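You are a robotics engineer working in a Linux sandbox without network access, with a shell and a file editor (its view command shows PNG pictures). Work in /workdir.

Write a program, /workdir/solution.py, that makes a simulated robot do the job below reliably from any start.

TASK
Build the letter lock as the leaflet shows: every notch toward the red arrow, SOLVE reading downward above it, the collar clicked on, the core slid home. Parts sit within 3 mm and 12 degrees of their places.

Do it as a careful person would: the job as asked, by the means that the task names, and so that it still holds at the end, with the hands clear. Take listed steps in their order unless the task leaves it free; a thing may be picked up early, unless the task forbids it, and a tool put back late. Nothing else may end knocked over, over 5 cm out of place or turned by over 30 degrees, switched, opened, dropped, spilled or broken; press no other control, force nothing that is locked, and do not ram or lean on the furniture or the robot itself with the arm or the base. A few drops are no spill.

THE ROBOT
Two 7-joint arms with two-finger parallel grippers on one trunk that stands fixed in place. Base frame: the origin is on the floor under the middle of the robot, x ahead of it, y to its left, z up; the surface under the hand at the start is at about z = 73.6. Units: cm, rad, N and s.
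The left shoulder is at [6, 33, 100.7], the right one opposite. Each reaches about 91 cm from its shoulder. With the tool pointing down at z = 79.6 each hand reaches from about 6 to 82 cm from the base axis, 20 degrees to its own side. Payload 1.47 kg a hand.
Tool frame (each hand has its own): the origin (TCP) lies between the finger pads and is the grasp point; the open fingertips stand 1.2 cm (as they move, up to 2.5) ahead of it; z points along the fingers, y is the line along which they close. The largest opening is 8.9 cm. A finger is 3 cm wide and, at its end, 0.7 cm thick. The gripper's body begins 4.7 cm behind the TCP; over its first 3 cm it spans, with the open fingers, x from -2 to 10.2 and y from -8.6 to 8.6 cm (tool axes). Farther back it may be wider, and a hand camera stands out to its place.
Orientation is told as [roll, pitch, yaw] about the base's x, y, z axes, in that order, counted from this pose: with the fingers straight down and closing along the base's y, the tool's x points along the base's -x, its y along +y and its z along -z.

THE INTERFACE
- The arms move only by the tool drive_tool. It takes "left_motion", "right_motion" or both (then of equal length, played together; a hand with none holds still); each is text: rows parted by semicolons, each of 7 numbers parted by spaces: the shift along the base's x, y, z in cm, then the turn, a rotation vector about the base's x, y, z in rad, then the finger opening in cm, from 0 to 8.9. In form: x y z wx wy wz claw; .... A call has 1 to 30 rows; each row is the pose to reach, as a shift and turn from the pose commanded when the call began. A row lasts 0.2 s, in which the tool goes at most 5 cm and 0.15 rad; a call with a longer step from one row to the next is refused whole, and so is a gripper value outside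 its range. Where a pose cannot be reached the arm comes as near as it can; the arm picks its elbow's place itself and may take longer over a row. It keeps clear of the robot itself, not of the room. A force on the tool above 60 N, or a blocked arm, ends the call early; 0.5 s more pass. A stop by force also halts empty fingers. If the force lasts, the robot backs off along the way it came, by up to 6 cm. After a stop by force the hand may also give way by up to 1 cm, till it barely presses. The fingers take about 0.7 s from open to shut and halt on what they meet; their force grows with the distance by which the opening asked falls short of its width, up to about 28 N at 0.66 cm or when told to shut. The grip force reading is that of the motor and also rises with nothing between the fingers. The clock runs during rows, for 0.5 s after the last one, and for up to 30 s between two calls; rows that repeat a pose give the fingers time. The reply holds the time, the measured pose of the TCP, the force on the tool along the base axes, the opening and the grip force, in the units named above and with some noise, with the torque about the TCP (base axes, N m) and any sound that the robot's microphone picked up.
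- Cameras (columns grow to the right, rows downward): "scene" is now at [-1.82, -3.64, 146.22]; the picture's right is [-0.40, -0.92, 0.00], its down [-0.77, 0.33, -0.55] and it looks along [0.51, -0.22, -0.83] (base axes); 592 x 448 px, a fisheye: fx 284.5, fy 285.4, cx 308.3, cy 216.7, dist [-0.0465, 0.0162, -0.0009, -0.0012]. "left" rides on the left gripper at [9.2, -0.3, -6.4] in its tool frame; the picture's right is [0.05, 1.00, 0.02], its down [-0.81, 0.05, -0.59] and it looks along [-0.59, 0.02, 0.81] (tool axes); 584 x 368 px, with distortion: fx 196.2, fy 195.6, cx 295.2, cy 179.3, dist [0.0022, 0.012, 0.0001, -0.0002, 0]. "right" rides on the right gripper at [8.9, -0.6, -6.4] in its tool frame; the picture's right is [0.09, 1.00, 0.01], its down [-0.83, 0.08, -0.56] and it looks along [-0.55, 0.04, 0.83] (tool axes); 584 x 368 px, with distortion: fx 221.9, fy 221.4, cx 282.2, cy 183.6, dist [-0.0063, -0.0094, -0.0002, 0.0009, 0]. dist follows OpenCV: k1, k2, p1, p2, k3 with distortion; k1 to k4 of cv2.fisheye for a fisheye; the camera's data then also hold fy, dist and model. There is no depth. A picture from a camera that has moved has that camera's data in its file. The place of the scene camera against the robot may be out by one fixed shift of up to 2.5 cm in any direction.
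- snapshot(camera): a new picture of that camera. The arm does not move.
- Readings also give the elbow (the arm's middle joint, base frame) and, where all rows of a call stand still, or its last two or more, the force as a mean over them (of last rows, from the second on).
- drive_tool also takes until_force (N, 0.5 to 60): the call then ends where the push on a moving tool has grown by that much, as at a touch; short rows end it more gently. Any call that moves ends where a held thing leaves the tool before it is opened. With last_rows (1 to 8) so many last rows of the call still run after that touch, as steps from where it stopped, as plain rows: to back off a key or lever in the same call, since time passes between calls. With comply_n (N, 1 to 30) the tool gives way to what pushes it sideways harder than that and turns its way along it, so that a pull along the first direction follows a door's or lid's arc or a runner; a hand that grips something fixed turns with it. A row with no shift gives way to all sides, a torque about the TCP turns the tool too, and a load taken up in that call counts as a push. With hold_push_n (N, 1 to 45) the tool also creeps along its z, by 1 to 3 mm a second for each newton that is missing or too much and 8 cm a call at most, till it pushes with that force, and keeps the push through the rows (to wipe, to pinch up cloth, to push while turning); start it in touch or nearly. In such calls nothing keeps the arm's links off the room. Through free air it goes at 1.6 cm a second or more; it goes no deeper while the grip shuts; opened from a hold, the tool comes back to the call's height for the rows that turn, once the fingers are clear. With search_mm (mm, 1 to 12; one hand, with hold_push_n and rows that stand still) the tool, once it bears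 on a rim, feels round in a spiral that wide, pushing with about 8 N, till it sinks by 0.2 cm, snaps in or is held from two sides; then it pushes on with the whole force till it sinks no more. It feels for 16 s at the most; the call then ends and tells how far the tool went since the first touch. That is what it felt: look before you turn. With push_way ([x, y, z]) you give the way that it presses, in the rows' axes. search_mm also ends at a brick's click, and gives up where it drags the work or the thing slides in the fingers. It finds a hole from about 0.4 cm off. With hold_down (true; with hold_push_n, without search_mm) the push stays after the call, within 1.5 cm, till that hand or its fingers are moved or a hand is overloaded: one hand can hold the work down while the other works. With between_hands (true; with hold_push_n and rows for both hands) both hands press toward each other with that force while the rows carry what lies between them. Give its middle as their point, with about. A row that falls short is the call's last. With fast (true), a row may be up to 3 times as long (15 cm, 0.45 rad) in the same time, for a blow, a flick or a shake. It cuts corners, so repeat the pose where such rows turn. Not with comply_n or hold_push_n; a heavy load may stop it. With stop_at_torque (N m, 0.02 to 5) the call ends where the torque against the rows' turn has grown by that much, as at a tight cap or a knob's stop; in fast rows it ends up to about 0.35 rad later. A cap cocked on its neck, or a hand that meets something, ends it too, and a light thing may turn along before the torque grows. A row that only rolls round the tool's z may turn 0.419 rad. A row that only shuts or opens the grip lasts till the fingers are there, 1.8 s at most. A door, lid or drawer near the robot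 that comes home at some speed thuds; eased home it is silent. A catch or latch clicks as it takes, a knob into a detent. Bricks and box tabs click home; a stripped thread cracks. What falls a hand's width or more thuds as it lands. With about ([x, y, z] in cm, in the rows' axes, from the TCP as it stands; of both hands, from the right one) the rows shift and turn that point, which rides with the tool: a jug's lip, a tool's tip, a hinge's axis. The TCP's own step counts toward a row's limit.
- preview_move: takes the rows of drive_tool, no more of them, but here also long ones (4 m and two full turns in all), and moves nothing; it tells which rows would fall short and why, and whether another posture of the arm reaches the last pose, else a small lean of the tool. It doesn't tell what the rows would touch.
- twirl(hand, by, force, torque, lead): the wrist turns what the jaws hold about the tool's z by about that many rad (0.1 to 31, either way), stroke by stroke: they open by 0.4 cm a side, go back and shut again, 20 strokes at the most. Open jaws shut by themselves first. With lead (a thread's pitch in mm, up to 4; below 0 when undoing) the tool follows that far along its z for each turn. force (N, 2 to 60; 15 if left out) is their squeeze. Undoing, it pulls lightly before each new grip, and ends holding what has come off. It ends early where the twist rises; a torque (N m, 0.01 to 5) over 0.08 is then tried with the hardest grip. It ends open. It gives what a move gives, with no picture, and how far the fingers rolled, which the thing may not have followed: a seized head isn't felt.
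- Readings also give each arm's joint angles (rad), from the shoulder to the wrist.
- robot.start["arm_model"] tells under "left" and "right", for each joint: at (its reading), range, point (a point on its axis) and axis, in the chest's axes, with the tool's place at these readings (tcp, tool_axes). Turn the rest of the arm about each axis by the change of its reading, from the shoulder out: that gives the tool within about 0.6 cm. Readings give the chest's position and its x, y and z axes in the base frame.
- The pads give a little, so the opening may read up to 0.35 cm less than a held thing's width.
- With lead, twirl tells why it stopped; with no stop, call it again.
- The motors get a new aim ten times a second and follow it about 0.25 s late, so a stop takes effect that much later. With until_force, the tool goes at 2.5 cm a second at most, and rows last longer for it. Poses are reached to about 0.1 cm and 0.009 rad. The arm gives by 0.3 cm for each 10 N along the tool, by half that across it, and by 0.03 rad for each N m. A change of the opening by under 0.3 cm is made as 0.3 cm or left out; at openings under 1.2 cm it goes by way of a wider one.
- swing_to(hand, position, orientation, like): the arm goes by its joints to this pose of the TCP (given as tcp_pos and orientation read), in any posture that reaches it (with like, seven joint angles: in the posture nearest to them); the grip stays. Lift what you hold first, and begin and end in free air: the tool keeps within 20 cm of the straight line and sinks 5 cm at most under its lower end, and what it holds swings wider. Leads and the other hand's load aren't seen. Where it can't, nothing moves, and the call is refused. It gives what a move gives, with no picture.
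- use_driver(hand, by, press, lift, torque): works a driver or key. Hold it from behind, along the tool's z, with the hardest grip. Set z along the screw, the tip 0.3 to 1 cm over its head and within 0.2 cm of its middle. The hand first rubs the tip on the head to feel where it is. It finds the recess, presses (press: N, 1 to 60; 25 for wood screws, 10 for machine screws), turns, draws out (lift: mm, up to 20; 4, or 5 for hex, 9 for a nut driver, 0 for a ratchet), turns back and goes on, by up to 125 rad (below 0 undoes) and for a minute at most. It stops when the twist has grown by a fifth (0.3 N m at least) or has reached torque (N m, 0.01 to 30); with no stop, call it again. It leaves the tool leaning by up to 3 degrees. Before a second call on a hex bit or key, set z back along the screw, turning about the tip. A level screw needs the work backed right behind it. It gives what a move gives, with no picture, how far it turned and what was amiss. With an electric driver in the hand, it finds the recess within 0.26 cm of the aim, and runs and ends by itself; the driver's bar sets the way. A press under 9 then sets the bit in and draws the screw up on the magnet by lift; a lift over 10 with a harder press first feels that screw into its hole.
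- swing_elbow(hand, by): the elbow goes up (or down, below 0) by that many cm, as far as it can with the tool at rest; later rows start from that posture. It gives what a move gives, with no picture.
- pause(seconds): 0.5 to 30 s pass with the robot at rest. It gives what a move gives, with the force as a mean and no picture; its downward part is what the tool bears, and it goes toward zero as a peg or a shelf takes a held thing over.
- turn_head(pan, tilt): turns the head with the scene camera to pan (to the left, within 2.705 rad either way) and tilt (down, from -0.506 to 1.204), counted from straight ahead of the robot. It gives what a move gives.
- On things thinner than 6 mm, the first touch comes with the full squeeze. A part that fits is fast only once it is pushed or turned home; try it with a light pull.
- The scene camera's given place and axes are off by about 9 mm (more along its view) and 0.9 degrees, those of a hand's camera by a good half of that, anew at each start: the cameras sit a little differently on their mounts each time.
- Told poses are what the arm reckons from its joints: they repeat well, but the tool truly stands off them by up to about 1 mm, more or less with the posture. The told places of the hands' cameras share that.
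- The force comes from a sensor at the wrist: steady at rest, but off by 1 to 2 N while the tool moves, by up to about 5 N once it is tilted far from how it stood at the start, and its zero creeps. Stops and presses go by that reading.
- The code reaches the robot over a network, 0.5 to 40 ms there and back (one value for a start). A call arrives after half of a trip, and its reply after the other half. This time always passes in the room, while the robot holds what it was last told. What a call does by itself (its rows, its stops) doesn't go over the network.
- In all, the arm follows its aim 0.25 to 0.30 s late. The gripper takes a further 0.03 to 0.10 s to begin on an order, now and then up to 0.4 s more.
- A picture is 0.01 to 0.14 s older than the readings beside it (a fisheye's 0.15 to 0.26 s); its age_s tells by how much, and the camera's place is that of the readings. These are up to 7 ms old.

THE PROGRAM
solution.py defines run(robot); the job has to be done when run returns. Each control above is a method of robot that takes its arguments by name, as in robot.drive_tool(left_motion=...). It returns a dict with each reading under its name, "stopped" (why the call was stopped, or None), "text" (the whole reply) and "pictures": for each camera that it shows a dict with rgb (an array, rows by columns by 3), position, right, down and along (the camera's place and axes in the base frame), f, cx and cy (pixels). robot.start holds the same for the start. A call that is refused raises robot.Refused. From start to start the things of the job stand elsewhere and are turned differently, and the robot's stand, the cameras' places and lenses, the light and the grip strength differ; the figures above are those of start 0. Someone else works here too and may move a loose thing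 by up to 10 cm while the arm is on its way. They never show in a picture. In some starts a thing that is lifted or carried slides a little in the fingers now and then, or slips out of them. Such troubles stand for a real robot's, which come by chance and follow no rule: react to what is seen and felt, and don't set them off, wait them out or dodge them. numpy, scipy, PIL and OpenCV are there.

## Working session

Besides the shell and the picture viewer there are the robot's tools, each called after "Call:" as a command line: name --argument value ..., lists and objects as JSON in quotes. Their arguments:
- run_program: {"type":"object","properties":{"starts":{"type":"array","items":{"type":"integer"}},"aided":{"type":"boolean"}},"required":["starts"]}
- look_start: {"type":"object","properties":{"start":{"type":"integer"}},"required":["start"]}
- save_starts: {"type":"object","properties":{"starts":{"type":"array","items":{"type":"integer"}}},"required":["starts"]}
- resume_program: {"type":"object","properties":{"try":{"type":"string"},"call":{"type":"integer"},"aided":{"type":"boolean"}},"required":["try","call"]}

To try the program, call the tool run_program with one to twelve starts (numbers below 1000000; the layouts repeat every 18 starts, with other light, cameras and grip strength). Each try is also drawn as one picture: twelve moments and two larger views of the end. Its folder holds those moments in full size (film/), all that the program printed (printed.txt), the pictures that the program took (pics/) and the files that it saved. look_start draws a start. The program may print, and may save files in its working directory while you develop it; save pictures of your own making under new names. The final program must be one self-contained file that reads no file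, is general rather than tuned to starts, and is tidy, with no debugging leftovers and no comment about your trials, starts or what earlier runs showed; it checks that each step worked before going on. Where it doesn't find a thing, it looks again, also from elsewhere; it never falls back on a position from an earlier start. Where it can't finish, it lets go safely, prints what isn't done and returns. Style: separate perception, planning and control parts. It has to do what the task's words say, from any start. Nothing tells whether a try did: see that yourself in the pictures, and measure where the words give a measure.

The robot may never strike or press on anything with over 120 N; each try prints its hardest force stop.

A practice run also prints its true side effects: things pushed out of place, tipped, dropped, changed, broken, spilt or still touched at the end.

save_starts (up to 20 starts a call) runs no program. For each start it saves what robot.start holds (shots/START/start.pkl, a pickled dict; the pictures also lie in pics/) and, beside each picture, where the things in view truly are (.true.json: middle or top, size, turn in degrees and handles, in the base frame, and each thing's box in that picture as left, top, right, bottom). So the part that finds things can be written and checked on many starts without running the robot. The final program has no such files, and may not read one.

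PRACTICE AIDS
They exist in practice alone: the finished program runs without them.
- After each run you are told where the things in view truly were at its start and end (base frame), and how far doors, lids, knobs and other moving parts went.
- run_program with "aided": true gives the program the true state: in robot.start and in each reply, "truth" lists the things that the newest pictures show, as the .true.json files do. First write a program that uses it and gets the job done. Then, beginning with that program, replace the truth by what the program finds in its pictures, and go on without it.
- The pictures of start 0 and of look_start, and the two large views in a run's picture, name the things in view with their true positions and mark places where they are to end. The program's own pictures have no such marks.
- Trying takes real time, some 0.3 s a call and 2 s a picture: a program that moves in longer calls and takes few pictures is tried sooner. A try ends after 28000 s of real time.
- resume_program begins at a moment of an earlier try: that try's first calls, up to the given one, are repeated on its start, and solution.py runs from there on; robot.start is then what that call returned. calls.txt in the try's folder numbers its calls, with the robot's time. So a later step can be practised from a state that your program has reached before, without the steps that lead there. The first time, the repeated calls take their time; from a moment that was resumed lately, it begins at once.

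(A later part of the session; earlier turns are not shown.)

View /tmp/a.png

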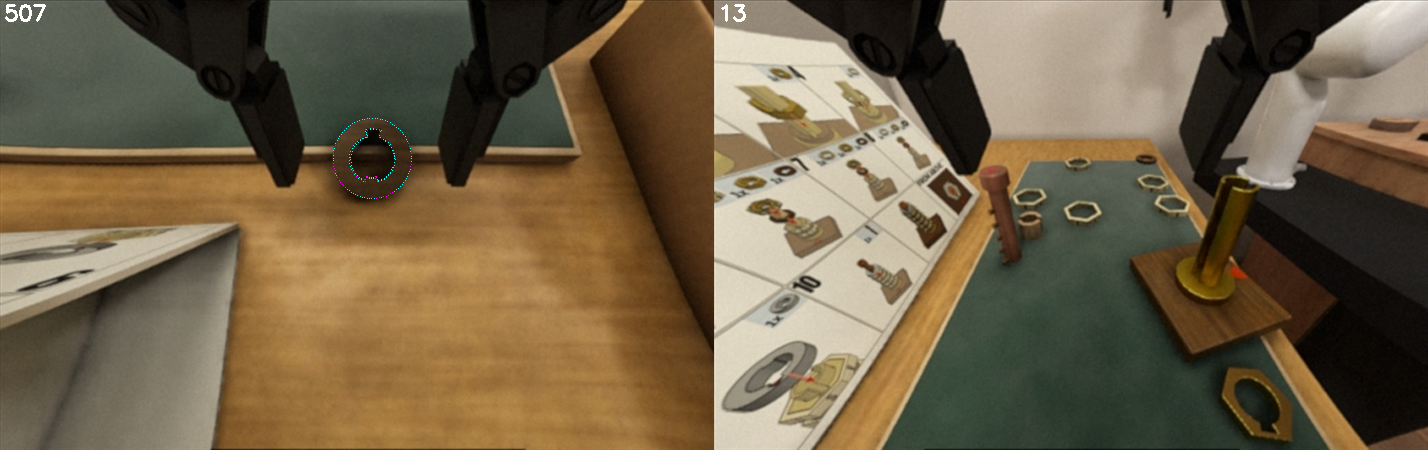

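```bash
cd /workdir && ls src dev bak runs | head -150 && wc -l src/*
```

```text
bak:
015
016
019
022
023
024
025

dev:
ba.py
bench_test.py
board_test.py
build.py
cache
cams.py
collect.py
collect0.py
collect2.py
collect3.py
drop_test.py
drops.py
ed.py
env.py
exp1.py
exp_drop.py
exp_flip.py
exp_post.py
feeds.py
find_column_old.py
gamma_test.py
geo.py
hang_plan.py
hang_test.py
hooks.py
later_test.py
letters_data.py
letters_test.py
meas.pkl
measure.py
mont.py
par.sh
par2.sh
plan_test.py
post_test.py
rep.py
shapes_par.py
shots.py
sum.py
surv.py
survey_test.py
xlib.py

runs:
002_start1
003_start0
004_start0
006_start3
007_start8
008_start0
009_start0
009_start1
009_start10
009_start11
009_start2
009_start3
009_start4
009_start5
009_start6
009_start7
009_start8
009_start9
010_start12
010_start13
010_start14
010_start15
010_start16
010_start17
011_start0
012_start0
013_start0
014_start0
015_start1
015_start14
015_start15
015_start8
016_start2
016_start3
016_start5
016_start9
017_start2
017_start3
017_start5
017_start9
018_start0
018_start11
018_start13
018_start4
018_start6
018_start7
019_start20
019_start21
019_start22
019_start24
020_start21
021_start21
022_start10
022_start12
022_start7
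022_start9
023_start11
023_start16
023_start2
023_start5
024_start108
024_start109
024_start113
024_start115
024_start116
024_start117
024_start118
024_start120
024_start121
024_start122
024_start123
024_start125
025_start126
025_start128
025_start129
025_start133
025_start136
025_start140

src:
00_head.py
10_shapes.py
20_pic.py
25_plan_view.py
27_find.py
28_letters.py
30_bench.py
40_kin.py
45_room.py
50_planner.py
60_control.py
70_job.py
  122 src/00_head.py
  137 src/10_shapes.py
  253 src/20_pic.py
  142 src/25_plan_view.py
  187 src/27_find.py
   64 src/28_letters.py
  208 src/30_bench.py
   67 src/40_kin.py
   56 src/45_room.py
  288 src/50_planner.py
  148 src/60_control.py
  290 src/70_job.py
 1962 total
```

```bash
cd /workdir && cat src/00_head.py src/10_shapes.py src/20_pic.py src/25_plan_view.py
```

```text
"""Builds the letter lock: five layers of spacer, tumbler and letter ring, then collar and core.

Perception fits edge models of the parts to the pictures of the hand cameras, planning picks
hands, grips and viewpoints that are in reach and clear of everything, control moves the arms,
and the job ties them together and checks every step.  Units: cm, rad, N.
"""
from dataclasses import dataclass, field, replace
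from itertools import cycle, islice, product

import cv2
import numpy as np
from scipy.spatial.transform import Rotation

WORD = "SOLVE"
HANDS = ("left", "right")
SIDE = {"left": 1, "right": -1}
OTHER = {"left": "right", "right": "left"}
UP = np.array([0.0, 0.0, 1.0])
SIXTH = np.pi / 3
WIDE_OPEN = 8.9
CAMERA_PLACE = np.array([8.9, 0.0, -6.2])  # roughly, in the tool's frame
ROUGH_LEVEL = 75.4  # of the board, until the hand cameras have measured it
SEEN, SURE = 0.3, 0.45  # the shares of its edges that show when a thing is found, or beyond doubt


class Trouble(Exception):
    """A step did not work out."""


# ======================================================================================
# Geometry
# ======================================================================================

def turn(vector):
    return Rotation.from_rotvec(vector).as_matrix()


def about_z(angle):
    return turn([0.0, 0.0, angle])


def heading(angle):
    return np.array([np.cos(angle), np.sin(angle), 0.0])


def wrap(angle, period=2 * np.pi):
    return (angle + period / 2) % period - period / 2


def unit(vectors):
    return vectors / np.maximum(np.linalg.norm(vectors, axis=-1, keepdims=True), 1e-9)


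class Pose:
    """A rigid placement: the origin p and the axes R (as columns)."""

    def __init__(self, p=(0, 0, 0), R=None):
        self.p = np.array(p, float)
        self.R = np.eye(3) if R is None else R

    def __matmul__(self, other):
        return Pose(self.outward(other.p), self.R @ other.R)

    def inverse(self):
        return Pose(-self.p @ self.R, self.R.T)

    def outward(self, points):
        return np.asarray(points) @ self.R.T + self.p

    def inward(self, points):
        return (np.asarray(points) - self.p) @ self.R

    def shifted(self, shift):
        return Pose(self.p + shift, self.R)

    def raised(self, height):
        return self.shifted(height * UP)

    def spun(self, angle):
        return Pose(self.p, self.R @ about_z(angle))

    def nudged(self, twist):
        """This pose after a small shift and turn, both given in its own axes."""
        return self @ Pose(twist[:3], turn(twist[3:]))

    def angle_to(self, other):
        return Rotation.from_matrix(self.R.T @ other.R).magnitude()

    def distance_to(self, other):
        return np.linalg.norm(self.p - other.p)

    @property
    def twist(self):
        return np.r_[self.p, Rotation.from_matrix(self.R).as_rotvec()]

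    @property
    def yaw(self):
        return np.arctan2(self.R[1, 0] - self.R[0, 1], self.R[0, 0] + self.R[1, 1])

    @property
    def tilt(self):
        return np.arccos(np.clip(self.R[2, 2], -1, 1))


FINGERS_DOWN = np.diag([-1.0, 1.0, -1.0])


def tool_axes(yaw, lean=0.0, roll=0.0):
    """The tool's axes.  The camera looks toward yaw; a lean above 0 lowers the camera."""
    return Rotation.from_euler("xyz", [roll, -lean, yaw]).as_matrix() @ FINGERS_DOWN


def tool_angles(axes):
    roll, pitch, yaw = Rotation.from_matrix(axes @ FINGERS_DOWN).as_euler("xyz")
    return np.array([yaw, -pitch, roll])


def tool_pose(reading, hand):
    roll, pitch, yaw = reading[f"{hand}_orientation"]
    return Pose(reading[f"{hand}_tcp_pos"], tool_axes(yaw, -pitch, roll))


# ======================================================================================
# Shapes.  Each stands on its origin, with x toward its notch or mark; one factor, found
# from the pictures, scales the whole kit.
# ======================================================================================

class Prism:
    """An outline (counterclockwise) with holes (clockwise), drawn out along z."""

    CELL = 0.025

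    def __init__(self, outlines, bottom, top, spacing=0.2):
        self.outlines, self.bottom, self.top, self.spacing = outlines, bottom, top, spacing
        corners = np.vstack(outlines)
        self.low, self.high = np.r_[corners.min(0), bottom], np.r_[corners.max(0), top]
        self.cell = max(self.CELL, np.ptp(corners, axis=0).max() / 400)
        self.solid = np.zeros((np.ptp(corners, axis=0) / self.cell + 2).astype(int)[::-1], np.uint8)
        cv2.fillPoly(self.solid, [np.rint((o - self.low[:2]) / self.cell).astype(np.int32)
                                  for o in outlines], 1)

    def edges(self):
        """Rows of point, tangent (as long as its piece of edge), both face normals, roundness."""
        def spots(length):
            count = max(1, round(length / self.spacing))
            return [((i + 0.5) / count, 1 / count) for i in range(count)]

        rows, height = [], self.top - self.bottom
        for outline in self.outlines:
            corners = np.c_[outline, np.full(len(outline), self.bottom)]
            sides = np.roll(corners, -1, 0) - corners
            normals = unit(np.cross(sides, UP))
            for corner, side, normal, before in zip(corners, sides, normals, np.roll(normals, 1, 0)):
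                for at, share in spots(np.linalg.norm(side)):
                    rows.append([*(corner + at * side + height * UP), *(share * side), *normal, *UP, 0])
                    if height:
                        rows.append([*(corner + at * side), *(share * side), *normal, *-UP, 0])
                for at, share in spots(height) if height else ():
                    rows.append([*(corner + at * height * UP), *(share * height * UP),
                                 *normal, *before, normal @ before > 0.95])
        return rows

    def hides(self, points, eye):
        """Which of the points cannot be seen from the eye because of this prism."""
        rays = unit(eye - points) + 1e-9
        ends = np.stack([(self.low - points) / rays, (self.high - points) / rays])
        enter = np.maximum(ends.min(0).max(1), 0.12)
        leave = np.minimum(ends.max(0).min(1), np.linalg.norm(eye - points, axis=1))
        hidden = enter < leave
        if hidden.any():
            along = np.linspace(enter[hidden], leave[hidden], 24)[..., None]
            cells = np.rint((points[hidden] + along * rays[hidden] - self.low) / self.cell).astype(int)
            hidden[hidden] = self.solid[cells[..., 1], cells[..., 0]].any(0)
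        return hidden


class Shape:
    """A rigid thing made of prisms, with points sampled along its edges."""

    def __init__(self, name, prisms, sides=0):
        self.name, self.prisms, self.sides = name, prisms, sides
        self.height = max(prism.top for prism in prisms)
        self.radius = max(np.linalg.norm(np.vstack(p.outlines), axis=1).max() for p in prisms)
        self.width = 2 * max(prism.high[0] if sides else prism.high[1] for prism in prisms)
        tables = [np.array(prism.edges(), float) for prism in prisms]
        table = np.vstack(tables)
        self.points, self.tangents = table[:, 0:3], table[:, 3:6]
        self.faces, self.round = table[:, 6:12].reshape(-1, 2, 3), table[:, 12] > 0
        self.owner = np.repeat(np.arange(len(prisms)), [len(t) for t in tables])

    def visible(self, eye):
        """The indices of the edge points that show from the eye (given in the shape's frame)."""
        facing = (np.einsum("nfk,nk->nf", self.faces, eye - self.points) > 0).sum(1)
        shown = np.flatnonzero(np.where(self.round, facing == 1, facing > 0))
        for i, prism in enumerate(self.prisms):
            grazing = self.round[shown] & (self.owner[shown] == i)
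            lift = np.where(grazing, 0.05, 0.02)[:, None] * unit(self.faces[shown].sum(1))
            shown = shown[~prism.hides(self.points[shown] + lift, eye)]
        return shown


def arc(radius, first, last):
    angles = np.radians(np.linspace(first, last, int(abs(last - first) / 7.5) + 2))
    return radius * np.c_[np.cos(angles), np.sin(angles)]


def circle(radius):
    return arc(radius, 0, 360)[:-1]


def hexagon(across):
    angles = SIXTH * (np.arange(6) + 0.5)
    return across / np.sqrt(3) * np.c_[np.cos(angles), np.sin(angles)]


def rectangle(x0, x1, y0, y1):
    return np.array([[x0, y0], [x1, y0], [x1, y1], [x0, y1]], float)


def arrow(tip, foot, half_width, level):
    return Prism([np.array([[tip, 0], [foot, half_width], [foot, -half_width]])], level, level)


def bore(keyed):
    """The hole of a part that goes on the post: a notch in front and maybe a key behind."""
    back = [arc(1.565, 15, 164), arc(1.265, 164, 196), arc(1.565, 196, 345)] if keyed else [arc(1.57, 15, 345)]
    return np.vstack([arc(2.04, -15, 15), *back])[::-1]


def split_tube(outer, inner, front, back):
    half = np.vstack([arc(outer, front, 180 - back), arc(inner, 180 - back, front)])
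    return [half, half[::-1] * [1, -1]]


BASE_TOP, FLANGE_TOP, COLLAR_LEVEL, POST_TOP, LAYER = 2.2, 3.4, 13.62, 14.66, 2.0
POST_RADIUS, SHAFT_RADIUS, SHAFT = 1.5, 1.115, 11.4
BOARD_HALF, BOARD_HEIGHT = np.array([17.0, 42.05]), 1.4
CUP_PLACE = np.array([10.0, -10.5, 0.0])  # the cup that is part of the board

STAND = Shape("stand", [Prism([rectangle(-5.93, 5.93, -6.43, 6.43)], 0.04, 2.03, 0.4),
                        Prism([rectangle(-5.76, 5.76, -6.26, 6.26)], BASE_TOP, BASE_TOP, 0.4),
                        arrow(3.2, 5.6, 1.14, BASE_TOP),
                        Prism([circle(3.07)], BASE_TOP, FLANGE_TOP - 0.06),
                        Prism(split_tube(POST_RADIUS, 1.21, 14, 22.5), FLANGE_TOP, POST_TOP, 0.3)])
POST = Shape("post", STAND.prisms[2:])
SPACER = Shape("spacer", [Prism([circle(2.695), bore(True)], 0, 0.79)])
TUMBLER = Shape("tumbler", [Prism([hexagon(4.565), bore(False)], 0, 1.15)], sides=6)
RING = Shape("letter ring", [Prism([hexagon(5.69), hexagon(4.72)[::-1]], 0, 1.12)], sides=6)
COLLAR = Shape("collar", [Prism([circle(2.695), bore(True)], 0, 1.2), arrow(2.62, 2.12, 0.33, 1.2)])
CORE = Shape("core", [Prism([circle(SHAFT_RADIUS)], 0, SHAFT, 0.3), Prism([circle(1.59)], SHAFT, 13.08),
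                      arrow(1.3, -0.2, 0.6, 13.18),
                      *(Prism([rectangle(1.0, 1.85, -0.21, 0.21)], 0.35 + z, 0.75 + z, 0.4)
                        for z in LAYER * np.arange(len(WORD)))])
CORE_HEAD = Shape("core head", CORE.prisms[1:3])
BOX_RIM = Shape("box", [Prism([rectangle(-14.3, 14.3, -8.4, 8.4)], 0, 0, 0.3)])
BOARD = Shape("board", [Prism([rectangle(-17.0, 17.0, -42.05, 42.05)], -BOARD_HEIGHT, 0, 0.7),
                        Prism([rectangle(-16.42, 16.42, -41.48, 41.48)], 0, 0, 0.7)])


@dataclass(eq=False)
class Body:
    """A shape at a place.  A flat part's z points up even when it lies upside down."""

    shape: Shape
    pose: Pose
    scale: float
    upside_down: bool = False

    @property
    def height(self):
        return self.shape.height * self.scale

    @property
    def width(self):
        return self.shape.width * self.scale

    @property
    def top(self):
        return self.pose.outward(self.height * UP)

    def at(self, pose):
        return replace(self, pose=pose)

    def outward(self, points):
        return self.pose.outward(np.asarray(points) * self.scale)

    def inward(self, points):
        return self.pose.inward(points) / self.scale

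    def hides(self, points, eye):
        points, eye = self.inward(points), self.inward(eye)
        return np.any([prism.hides(points, eye) for prism in self.shape.prisms], axis=0)


def finger_reach(gap):
    """How far the fingertips stand ahead of the TCP at this opening."""
    return np.interp(gap, [0, 2, 3, 4, 5, 6, 7, 8, 8.9],
                     [2.4, 2.45, 2.42, 2.33, 2.19, 2.01, 1.78, 1.48, 1.17])


# ======================================================================================
# Perception: pictures and model fitting
# ======================================================================================

def sample(image, pixels):
    """The image's values at these (column, row) places; zero outside it."""
    flat = np.asarray(pixels, np.float32).reshape(-1, 2)
    padded = np.pad(flat, ((0, 1024 - len(flat) % 1024), (0, 0))).reshape(-1, 1024, 2)
    values = cv2.remap(image, padded, None, cv2.INTER_LINEAR).reshape(-1, image.shape[2])
    return values[:len(flat)].reshape(*np.shape(pixels)[:-1], image.shape[2])


def edge_maps(image, blur):
    """Edge direction (as a doubled angle) and strength, below 1: raw, and relative to nearby edges.

    The values are squared first, since what a lens blurs is the light itself.
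    """
    level, light = cv2.blur(image + 10, (25, 25)), cv2.GaussianBlur((image + 10) ** 2, (0, 0), blur)
    dx, dy = (cv2.Scharr(light, cv2.CV_32F, *d, scale=1 / 64) / level for d in ((1, 0), (0, 1)))
    total = np.ones((1, 3), np.float32)
    xx, yy, xy = (cv2.transform(a * b, total) for a, b in ((dx, dx), (dy, dy), (dx, dy)))
    edges, energy = np.dstack([xx - yy, 2 * xy]), xx + yy + 1e-6
    nearby = cv2.dilate(energy, np.ones((2 * round(1.5 * blur) + 1,) * 2, np.uint8))
    grain = 1.15 + cv2.transform(level, total) / 190
    return edges / (energy + 200 * np.sqrt(energy))[..., None], edges / (nearby + grain ** 2)[..., None]


def doubled(normals):
    x, y = normals[..., 0], normals[..., 1]
    return np.stack([x * x - y * y, 2 * x * y], -1)


class Picture:
    """One picture with its camera.  mounts holds each camera's correction to its told place."""

    def __init__(self, reading, camera, mounts):
        data = reading["pictures"][camera]
        self.camera, self.mounts = camera, mounts
        self.rgb = np.asarray(data["rgb"], np.float32)
        left, _, right = np.linalg.svd(np.c_[data["right"], data["down"], data["along"]])
        self.told = Pose(data["position"], left @ right)
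        self.focal = np.array([data["f"], data.get("fy", data["f"])])
        self.centre = np.array([data["cx"], data["cy"]])
        self.lens = np.asarray(data.get("dist", np.zeros(5)), float)
        self.fisheye = data.get("model") == "fisheye"
        self.hands = [(tool_pose(reading, hand), reading[f"{hand}_finger_gap"]) for hand in HANDS]
        self._edges = None

    @property
    def pose(self):
        return self.told @ self.mounts[self.camera]

    def project(self, points, pose=None):
        local = (pose or self.pose).inward(points)
        xy = local[..., :2] / np.maximum(local[..., 2:], 1e-3)
        r2, k = (xy ** 2).sum(-1, keepdims=True) + 1e-12, self.lens
        if self.fisheye:
            a2 = np.arctan(np.sqrt(r2)) ** 2
            xy = xy * np.sqrt(a2 / r2) * (1 + a2 * (k[0] + a2 * (k[1] + a2 * (k[2] + a2 * k[3]))))
        else:
            r2, skew = np.minimum(r2, 6.0), k[[3, 2]]
            slant = np.clip(xy @ skew, -0.01, 0.01)[..., None]
            xy = xy * (1 + r2 * (k[0] + r2 * (k[1] + r2 * k[4])) + 2 * slant) + r2 * skew
        return xy * self.focal + self.centre

    def shows(self, points):
        """Which points lie in the frame and are not behind a gripper."""
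        pixels = self.project(points)
        shown = np.all((pixels > 3) & (pixels < np.array(self.rgb.shape[1::-1]) - 4), -1)
        for tool, gap in self.hands:
            eye, tip = tool.inward(self.pose.p), finger_reach(gap)
            rays = tool.inward(points) - eye + 1e-9
            blocks = [([-2.2, -8.6, -16.0], [2.2, 8.6, -4.5])]
            for side in (1, -1):
                blocks += [([-1.6, side * (gap / 2 + 0.02), -4.5], [1.6, side * (gap / 2 + 0.8), tip + 0.05]),
                           ([-1.6, side * (gap / 2 + 0.8), -4.5], [1.6, side * (gap / 2 + 2.4), tip - 4])]
            for block in blocks:
                first, second = (np.array(block) - eye)[:, None] / rays.reshape(-1, 3)
                enter, leave = np.minimum(first, second).max(1), np.maximum(first, second).min(1)
                shown &= ~((enter < leave) & (leave > 0) & (enter < 1)).reshape(shown.shape)
        return shown

    def colours(self, points):
        return sample(self.rgb, self.project(points))

    def edges_across(self, pixels, normals, raw=False):
        """How well an edge with the given normal shows at each place (about 1 at the most)."""
        if self._edges is None:
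            fine = cv2.resize(self.rgb, None, fx=2, fy=2, interpolation=cv2.INTER_LANCZOS4)
            self._edges = [np.int16(32000 * edges) for edges in edge_maps(fine, 1.2)]
        return (sample(self._edges[0 if raw else 1], 2 * pixels + 0.5) * doubled(normals)).sum(-1) / 32000


class Outline:
    """The edges of a body that one picture should show, and how they move with the body."""

    def __init__(self, body, picture, around=()):
        eye, shape = picture.pose.p, body.shape
        shown = shape.visible(body.inward(eye))
        shown = shown[picture.shows(body.outward(shape.points[shown]))]
        for other in around:
            shown = shown[~other.hides(body.outward(shape.points[shown]), eye)]
        self.picture, self.model = picture, shape.points[shown]
        points = body.outward(self.model)
        self.pixels, *beside = picture.project(points + 0.01 * np.eye(4, 3, -1)[:, None])
        along = picture.project(body.outward(self.model + 0.1 * shape.tangents[shown])) - self.pixels
        self.normals = unit(along[:, ::-1] * [1, -1])
        self.weights = np.minimum(10 * np.linalg.norm(along, axis=1), 3.0) / 3
        self.points, self.pull = points, (100 * (beside - self.pixels) * self.normals).sum(-1).T
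        self.rates = self.rates_about(body.pose)

    def rates_about(self, frame):
        """Pixels moved across each edge per unit of the body's shift, turn and growth in this frame."""
        arm, along = frame.inward(self.points), self.pull @ frame.R
        return np.c_[along, np.cross(arm, along), (arm * along).sum(1)]

    def profiles(self, offsets, raw=False):
        places = self.pixels[:, None] + offsets[:, None] * self.normals[:, None]
        return self.picture.edges_across(places, self.normals[:, None], raw)

    def evidence(self):
        return self.picture.edges_across(self.pixels, self.normals)

    def match(self, reach):
        """How far across each model edge the picture's edge lies, and how sure that is."""
        offsets = np.arange(-2 * reach - 1, 2 * reach + 1.01, 0.5)
        strength, clear = self.profiles(offsets, raw=True), self.profiles(offsets)
        before, here, after = strength[:, :-2], strength[:, 1:-1], strength[:, 2:]
        quality = ((here > before) & (here >= after)) * np.maximum(clear[:, 1:-1], 0)
        rows = np.arange(len(quality))
        best = np.argmax(quality * np.exp(-0.5 * (offsets[1:-1] / reach) ** 2), axis=1)
        before, here, after = before[rows, best], here[rows, best], after[rows, best]
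        fine = np.clip((after - before) / np.maximum(2 * here - before - after, 1e-6), -1, 1) / 4
        return offsets[best + 1] + fine, self.weights * quality[rows, best]


def evidence(body, pictures, around=()):
    """How much of the body's edges the pictures bear out, and how much they should show."""
    outlines = [Outline(body, picture, around) for picture in pictures]
    return sum(o.evidence() @ o.weights for o in outlines), sum(o.weights.sum() for o in outlines)


def support(body, pictures, around=()):
    """The share of the body's visible edges that the pictures bear out."""
    found, expected = evidence(body, pictures, around)
    return found / (expected + 2)


def merit(body, pictures, around=()):
    """Like support, but a pose gains nothing by hiding edges."""
    found, expected = evidence(body, pictures, around)
    return found - 0.15 * expected


def changed(body, step):
    return replace(body, pose=body.pose.nudged(step[:6]), scale=body.scale * (1 + step[6]))


def play(across, up=0.0, tilt=0.0, spin=0.0, growth=0.0):
    """How far a fit may move a body, in the body's own axes."""
    return np.array([across, across, up, tilt, tilt, spin, growth])


def search(body, pictures, freedom, around=()):
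    """Moves the body, within its freedom, to where most of its edges are borne out."""
    chance = np.random.default_rng(0)
    offsets = np.arange(-14, 14.01, 0.5)
    for spread in (0.6, 0.25):
        outlines = [Outline(body, picture, around) for picture in pictures]
        rates = np.vstack([o.rates for o in outlines]) * freedom
        if len(rates) < 10:
            break
        table = np.vstack([np.maximum(o.profiles(offsets), -0.2) * o.weights[:, None] for o in outlines])
        some = chance.permutation(len(rates))[:300]
        rates, table = rates[some], table[some].astype(np.float32)
        best, cloud = np.zeros(7), spread ** 2 * np.eye(7)
        for blur in (3.0, 2.0, 1.0, 0.5):
            soft = np.pad(cv2.GaussianBlur(table, (13, 1), blur), ((0, 0), (1, 1)))
            steps = np.vstack([np.zeros(7), best, chance.multivariate_normal(best, cloud, 500)])
            cells = np.clip(np.rint(2 * steps @ rates.T) + soft.shape[1] // 2, 0, soft.shape[1] - 1)
            score = soft[np.arange(len(rates)), cells.astype(int)].sum(1)
            order = np.argsort(-score * np.exp(-0.02 * (steps ** 2).sum(1)))
            best, cloud = steps[order[0]], np.cov(steps[order[:25]].T) + 1e-4 * np.eye(7)
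        body = changed(body, best * freedom)
    return body


def robust_step(rates, gaps, sure, reach, moved):
    """The step that best closes the gaps, heedless of outliers and loath to stray far."""
    step = np.zeros(len(moved))
    for _ in range(4):
        weights = sure / (1 + ((gaps - rates @ step) / (0.7 * reach)) ** 2) ** 2
        step = np.linalg.solve(rates.T * weights @ rates + np.eye(len(moved)), weights * gaps @ rates - moved)
    return step


def refine(body, pictures, freedom, around=()):
    """Settles the body on the nearest edges, to a fraction of a pixel."""
    moved = np.zeros(7)
    for reach in (1.5, 1.0, 0.7):
        outlines = [Outline(body, picture, around) for picture in pictures]
        rates = np.vstack([o.rates for o in outlines]) * freedom
        step = robust_step(rates, *np.hstack([o.match(reach) for o in outlines]), reach, moved)
        moved += step
        body = changed(body, step * freedom)
    return body


def fit(body, pictures, freedom, around=()):
    return refine(search(body, pictures, freedom, around), pictures, freedom, around)


class PlanView:
    """The pictures laid onto a piece of a plane: x runs down the rows, y along the columns."""

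    def __init__(self, pictures, plane, half, per_cm):
        self.plane, self.per_cm, self.half = plane, per_cm, np.ceil(half)
        x, y = (np.arange(-h, h) + 0.5 for h in self.half)
        grid = plane.outward(np.stack(np.meshgrid(x, y, [0.0], indexing="ij"), -1)[:, :, 0])
        self.size, self.layers = (len(x) * per_cm, len(y) * per_cm), []
        for picture in pictures:
            rays = picture.pose.p - grid
            detail = np.maximum(rays @ plane.R[:, 2], 0) / np.linalg.norm(rays, axis=-1) ** 3
            weight = 1000 * detail * picture.shows(grid)
            if weight.any():
                self.layers.append((picture.rgb, np.clip(picture.project(grid), -1e4, 1e4), weight))

    def enlarged(self, coarse):
        return cv2.resize(coarse.astype(np.float32), self.size[::-1])

    def blend(self, feature):
        """The mean of a feature over the pictures, where near and square-on ones count most."""
        total, weights = 0 * feature(np.ones((*self.size, 3), np.float32)), 1e-3
        for rgb, pixels, weight in self.layers:
            image = cv2.remap(rgb, self.enlarged(pixels), None, cv2.INTER_CUBIC, borderMode=cv2.BORDER_REPLICATE)
            weight = self.enlarged(weight)[..., None]
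            total, weights = total + weight * feature(np.maximum(image, 0)), weights + weight
        return total / weights

    def scan(self, image, stencil, spins, count=1, scale=1.0):
        """The best places for a stencil, as (score, pose).  stencil(spin) gives points and values."""
        scores = []
        for spin in spins:
            points, values = stencil(spin)
            cells = np.rint((points @ about_z(spin).T)[:, :2] * scale * self.per_cm).astype(int)
            middle = np.abs(cells).max(0)
            kernel = np.zeros((*(2 * middle + 1), image.shape[2]), np.float32)
            np.add.at(kernel, tuple((cells + middle).T), values)
            scores.append(sum(cv2.filter2D(image[..., i], -1, kernel[..., i], borderType=cv2.BORDER_REPLICATE)
                              for i in range(image.shape[2])))
        best, which = np.max(scores, axis=0), np.argmax(scores, axis=0)
        return [(best[cell], self.plane @ Pose([*(np.add(cell, 0.5) / self.per_cm - self.half), 0],
                                               about_z(spins[which[cell]])))
                for cell in peaks(best, 3 * self.per_cm, count)]


def peaks(scores, apart, count):
    """The cells of the highest local maxima."""
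    cells = np.argwhere(scores == cv2.dilate(scores, np.ones((apart, apart), np.uint8)))
    return [tuple(cell) for cell in cells[np.argsort(-scores[tuple(cells.T)])[:count]]]


def greenness(image):
    return np.clip(np.log((image[..., 1:2] + 12) / (image[..., :1] + 12)), -0.4, 0.4)


def blueness(image):
    return np.log((image[..., 2:] + 12) / (image[..., :1] + 12))


def patch_stencil(inner, outer):
    """Weighs a rectangle (x0, x1, y0, y1) against what lies round it within a larger one."""
    x, y = (v.ravel() for v in np.meshgrid(np.arange(*outer[:2], 0.3), np.arange(*outer[2:], 0.3)))
    inside = (x > inner[0]) & (x < inner[1]) & (y > inner[2]) & (y < inner[3])
    return lambda spin: (np.c_[x, y, 0 * x], (inside / inside.sum() - ~inside / (~inside).sum())[:, None])


def nearest(pictures, body, count):
    """The pictures that show the body best."""
    points = body.outward(body.shape.points[::len(body.shape.points) // 25])
    return sorted(pictures, key=lambda picture: picture.shows(points) @ (
        -1 / ((points - picture.pose.p) ** 2).sum(1)))[:count]


def best_of(bodies, pictures, around=()):
    return max(bodies, key=lambda body: support(body, pictures, around))


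def find_board(pictures, level):
    """The green board, roughly, if its top lies near this level."""
    view = PlanView(pictures, Pose([52, 0, level]), (50, 90), 1)
    image, found = view.blend(greenness), []
    for scale in (0.9, 0.95, 1.0):
        x, y = BOARD_HALF * scale - 0.4
        stencil = patch_stencil((-x, x, -y, y), (-x - 4, x + 4, -y - 4, y + 4))
        score, pose = view.scan(image, stencil, np.radians(np.arange(-40, 41, 1.5)))[0]
        found.append((score, Body(BOARD, pose, scale)))
    score, board = max(found, key=lambda entry: entry[0])
    return board if score > 0.15 else None


def find_stand(pictures, board):
    """The stand, roughly: the one large patch on the board that is not green."""
    view = PlanView(pictures, board.pose.raised(1.5), BOARD_HALF * board.scale + 1, 2)
    stencil = patch_stencil((-6, 6, -6, 6), (-8.5, 8.5, -8.5, 8.5))
    pose = view.scan(-view.blend(greenness), stencil, np.radians(np.arange(0, 90, 4)))[0][1]
    stand = Body(STAND, pose.raised(-1.5), board.scale)
    trials = []
    for quarter in range(4):
        turned = stand.at(stand.pose.spun(quarter * np.pi / 2))
        fits = [(search(turned, [picture], play(1.3, 1.0, 0.01, 0.12)), picture)
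                for picture in nearest(pictures, stand, 4)]
        trials.append((sum(support(body, [picture]) for body, picture in fits), fits[0][0]))
    pose = max(trials, key=lambda trial: trial[0])[1].pose
    return stand.at(Pose([*pose.p[:2], board.pose.p[2]], about_z(pose.yaw)))


def calibrate(bodies, pictures, reaches):
    """Fits bodies that stand level on the board together with the places of the hand cameras.

    The bodies share their height and scale.  Each picture may be off a little on its own.
    """
    mounts = pictures[0].mounts
    first_body, first_picture = 14, 14 + 3 * len(bodies)
    freedom = np.r_[np.tile([0.4] * 3 + [0.008] * 3, 2), 1.0, 0.03, np.tile([1.0, 1.0, 0.1], len(bodies)),
                    np.tile([0.03] * 3 + [0.001] * 3, len(pictures))]
    for reach in reaches:
        rates, matches = [], []
        for (i, body), (j, picture) in product(enumerate(bodies), enumerate(pictures)):
            outline = Outline(body, picture)
            if outline.weights.sum() < 25:
                continue
            if reach < 3:
                matches.append(outline.match(reach))
            else:
                found = search(body, [picture], reach * play(0.15, 0.12, 0.001, 0.05 / body.shape.radius))
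                pixels = picture.project(found.outward(outline.model))
                matches.append((((pixels - outline.pixels) * outline.normals).sum(1),
                                outline.weights * np.maximum(picture.edges_across(pixels, outline.normals), 0)))
            rows, of_camera = np.zeros((len(outline.model), len(freedom))), -outline.rates_about(picture.pose)[:, :6]
            for start, block in ((6 * HANDS.index(picture.camera), of_camera), (12, outline.rates[:, [2, 6]]),
                                 (first_body + 3 * i, outline.rates[:, [0, 1, 5]]), (first_picture + 6 * j, of_camera)):
                rows[:, start:start + block.shape[1]] = block
            rates.append(rows * freedom)
        rates, moved = np.vstack(rates), np.zeros(len(freedom))
        moved[:12] = np.concatenate([mounts[hand].twist for hand in HANDS])
        step = freedom * robust_step(rates, *np.hstack(matches), reach, moved / freedom)
        for hand, twist in zip(HANDS, step[:12].reshape(2, 6)):
            mounts[hand] = mounts[hand].nudged(twist)
        bodies = [changed(body, np.array([x, y, step[12], 0, 0, spin, step[13]]))
                  for body, (x, y, spin) in zip(bodies, step[first_body:first_picture].reshape(-1, 3))]
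    return bodies
```

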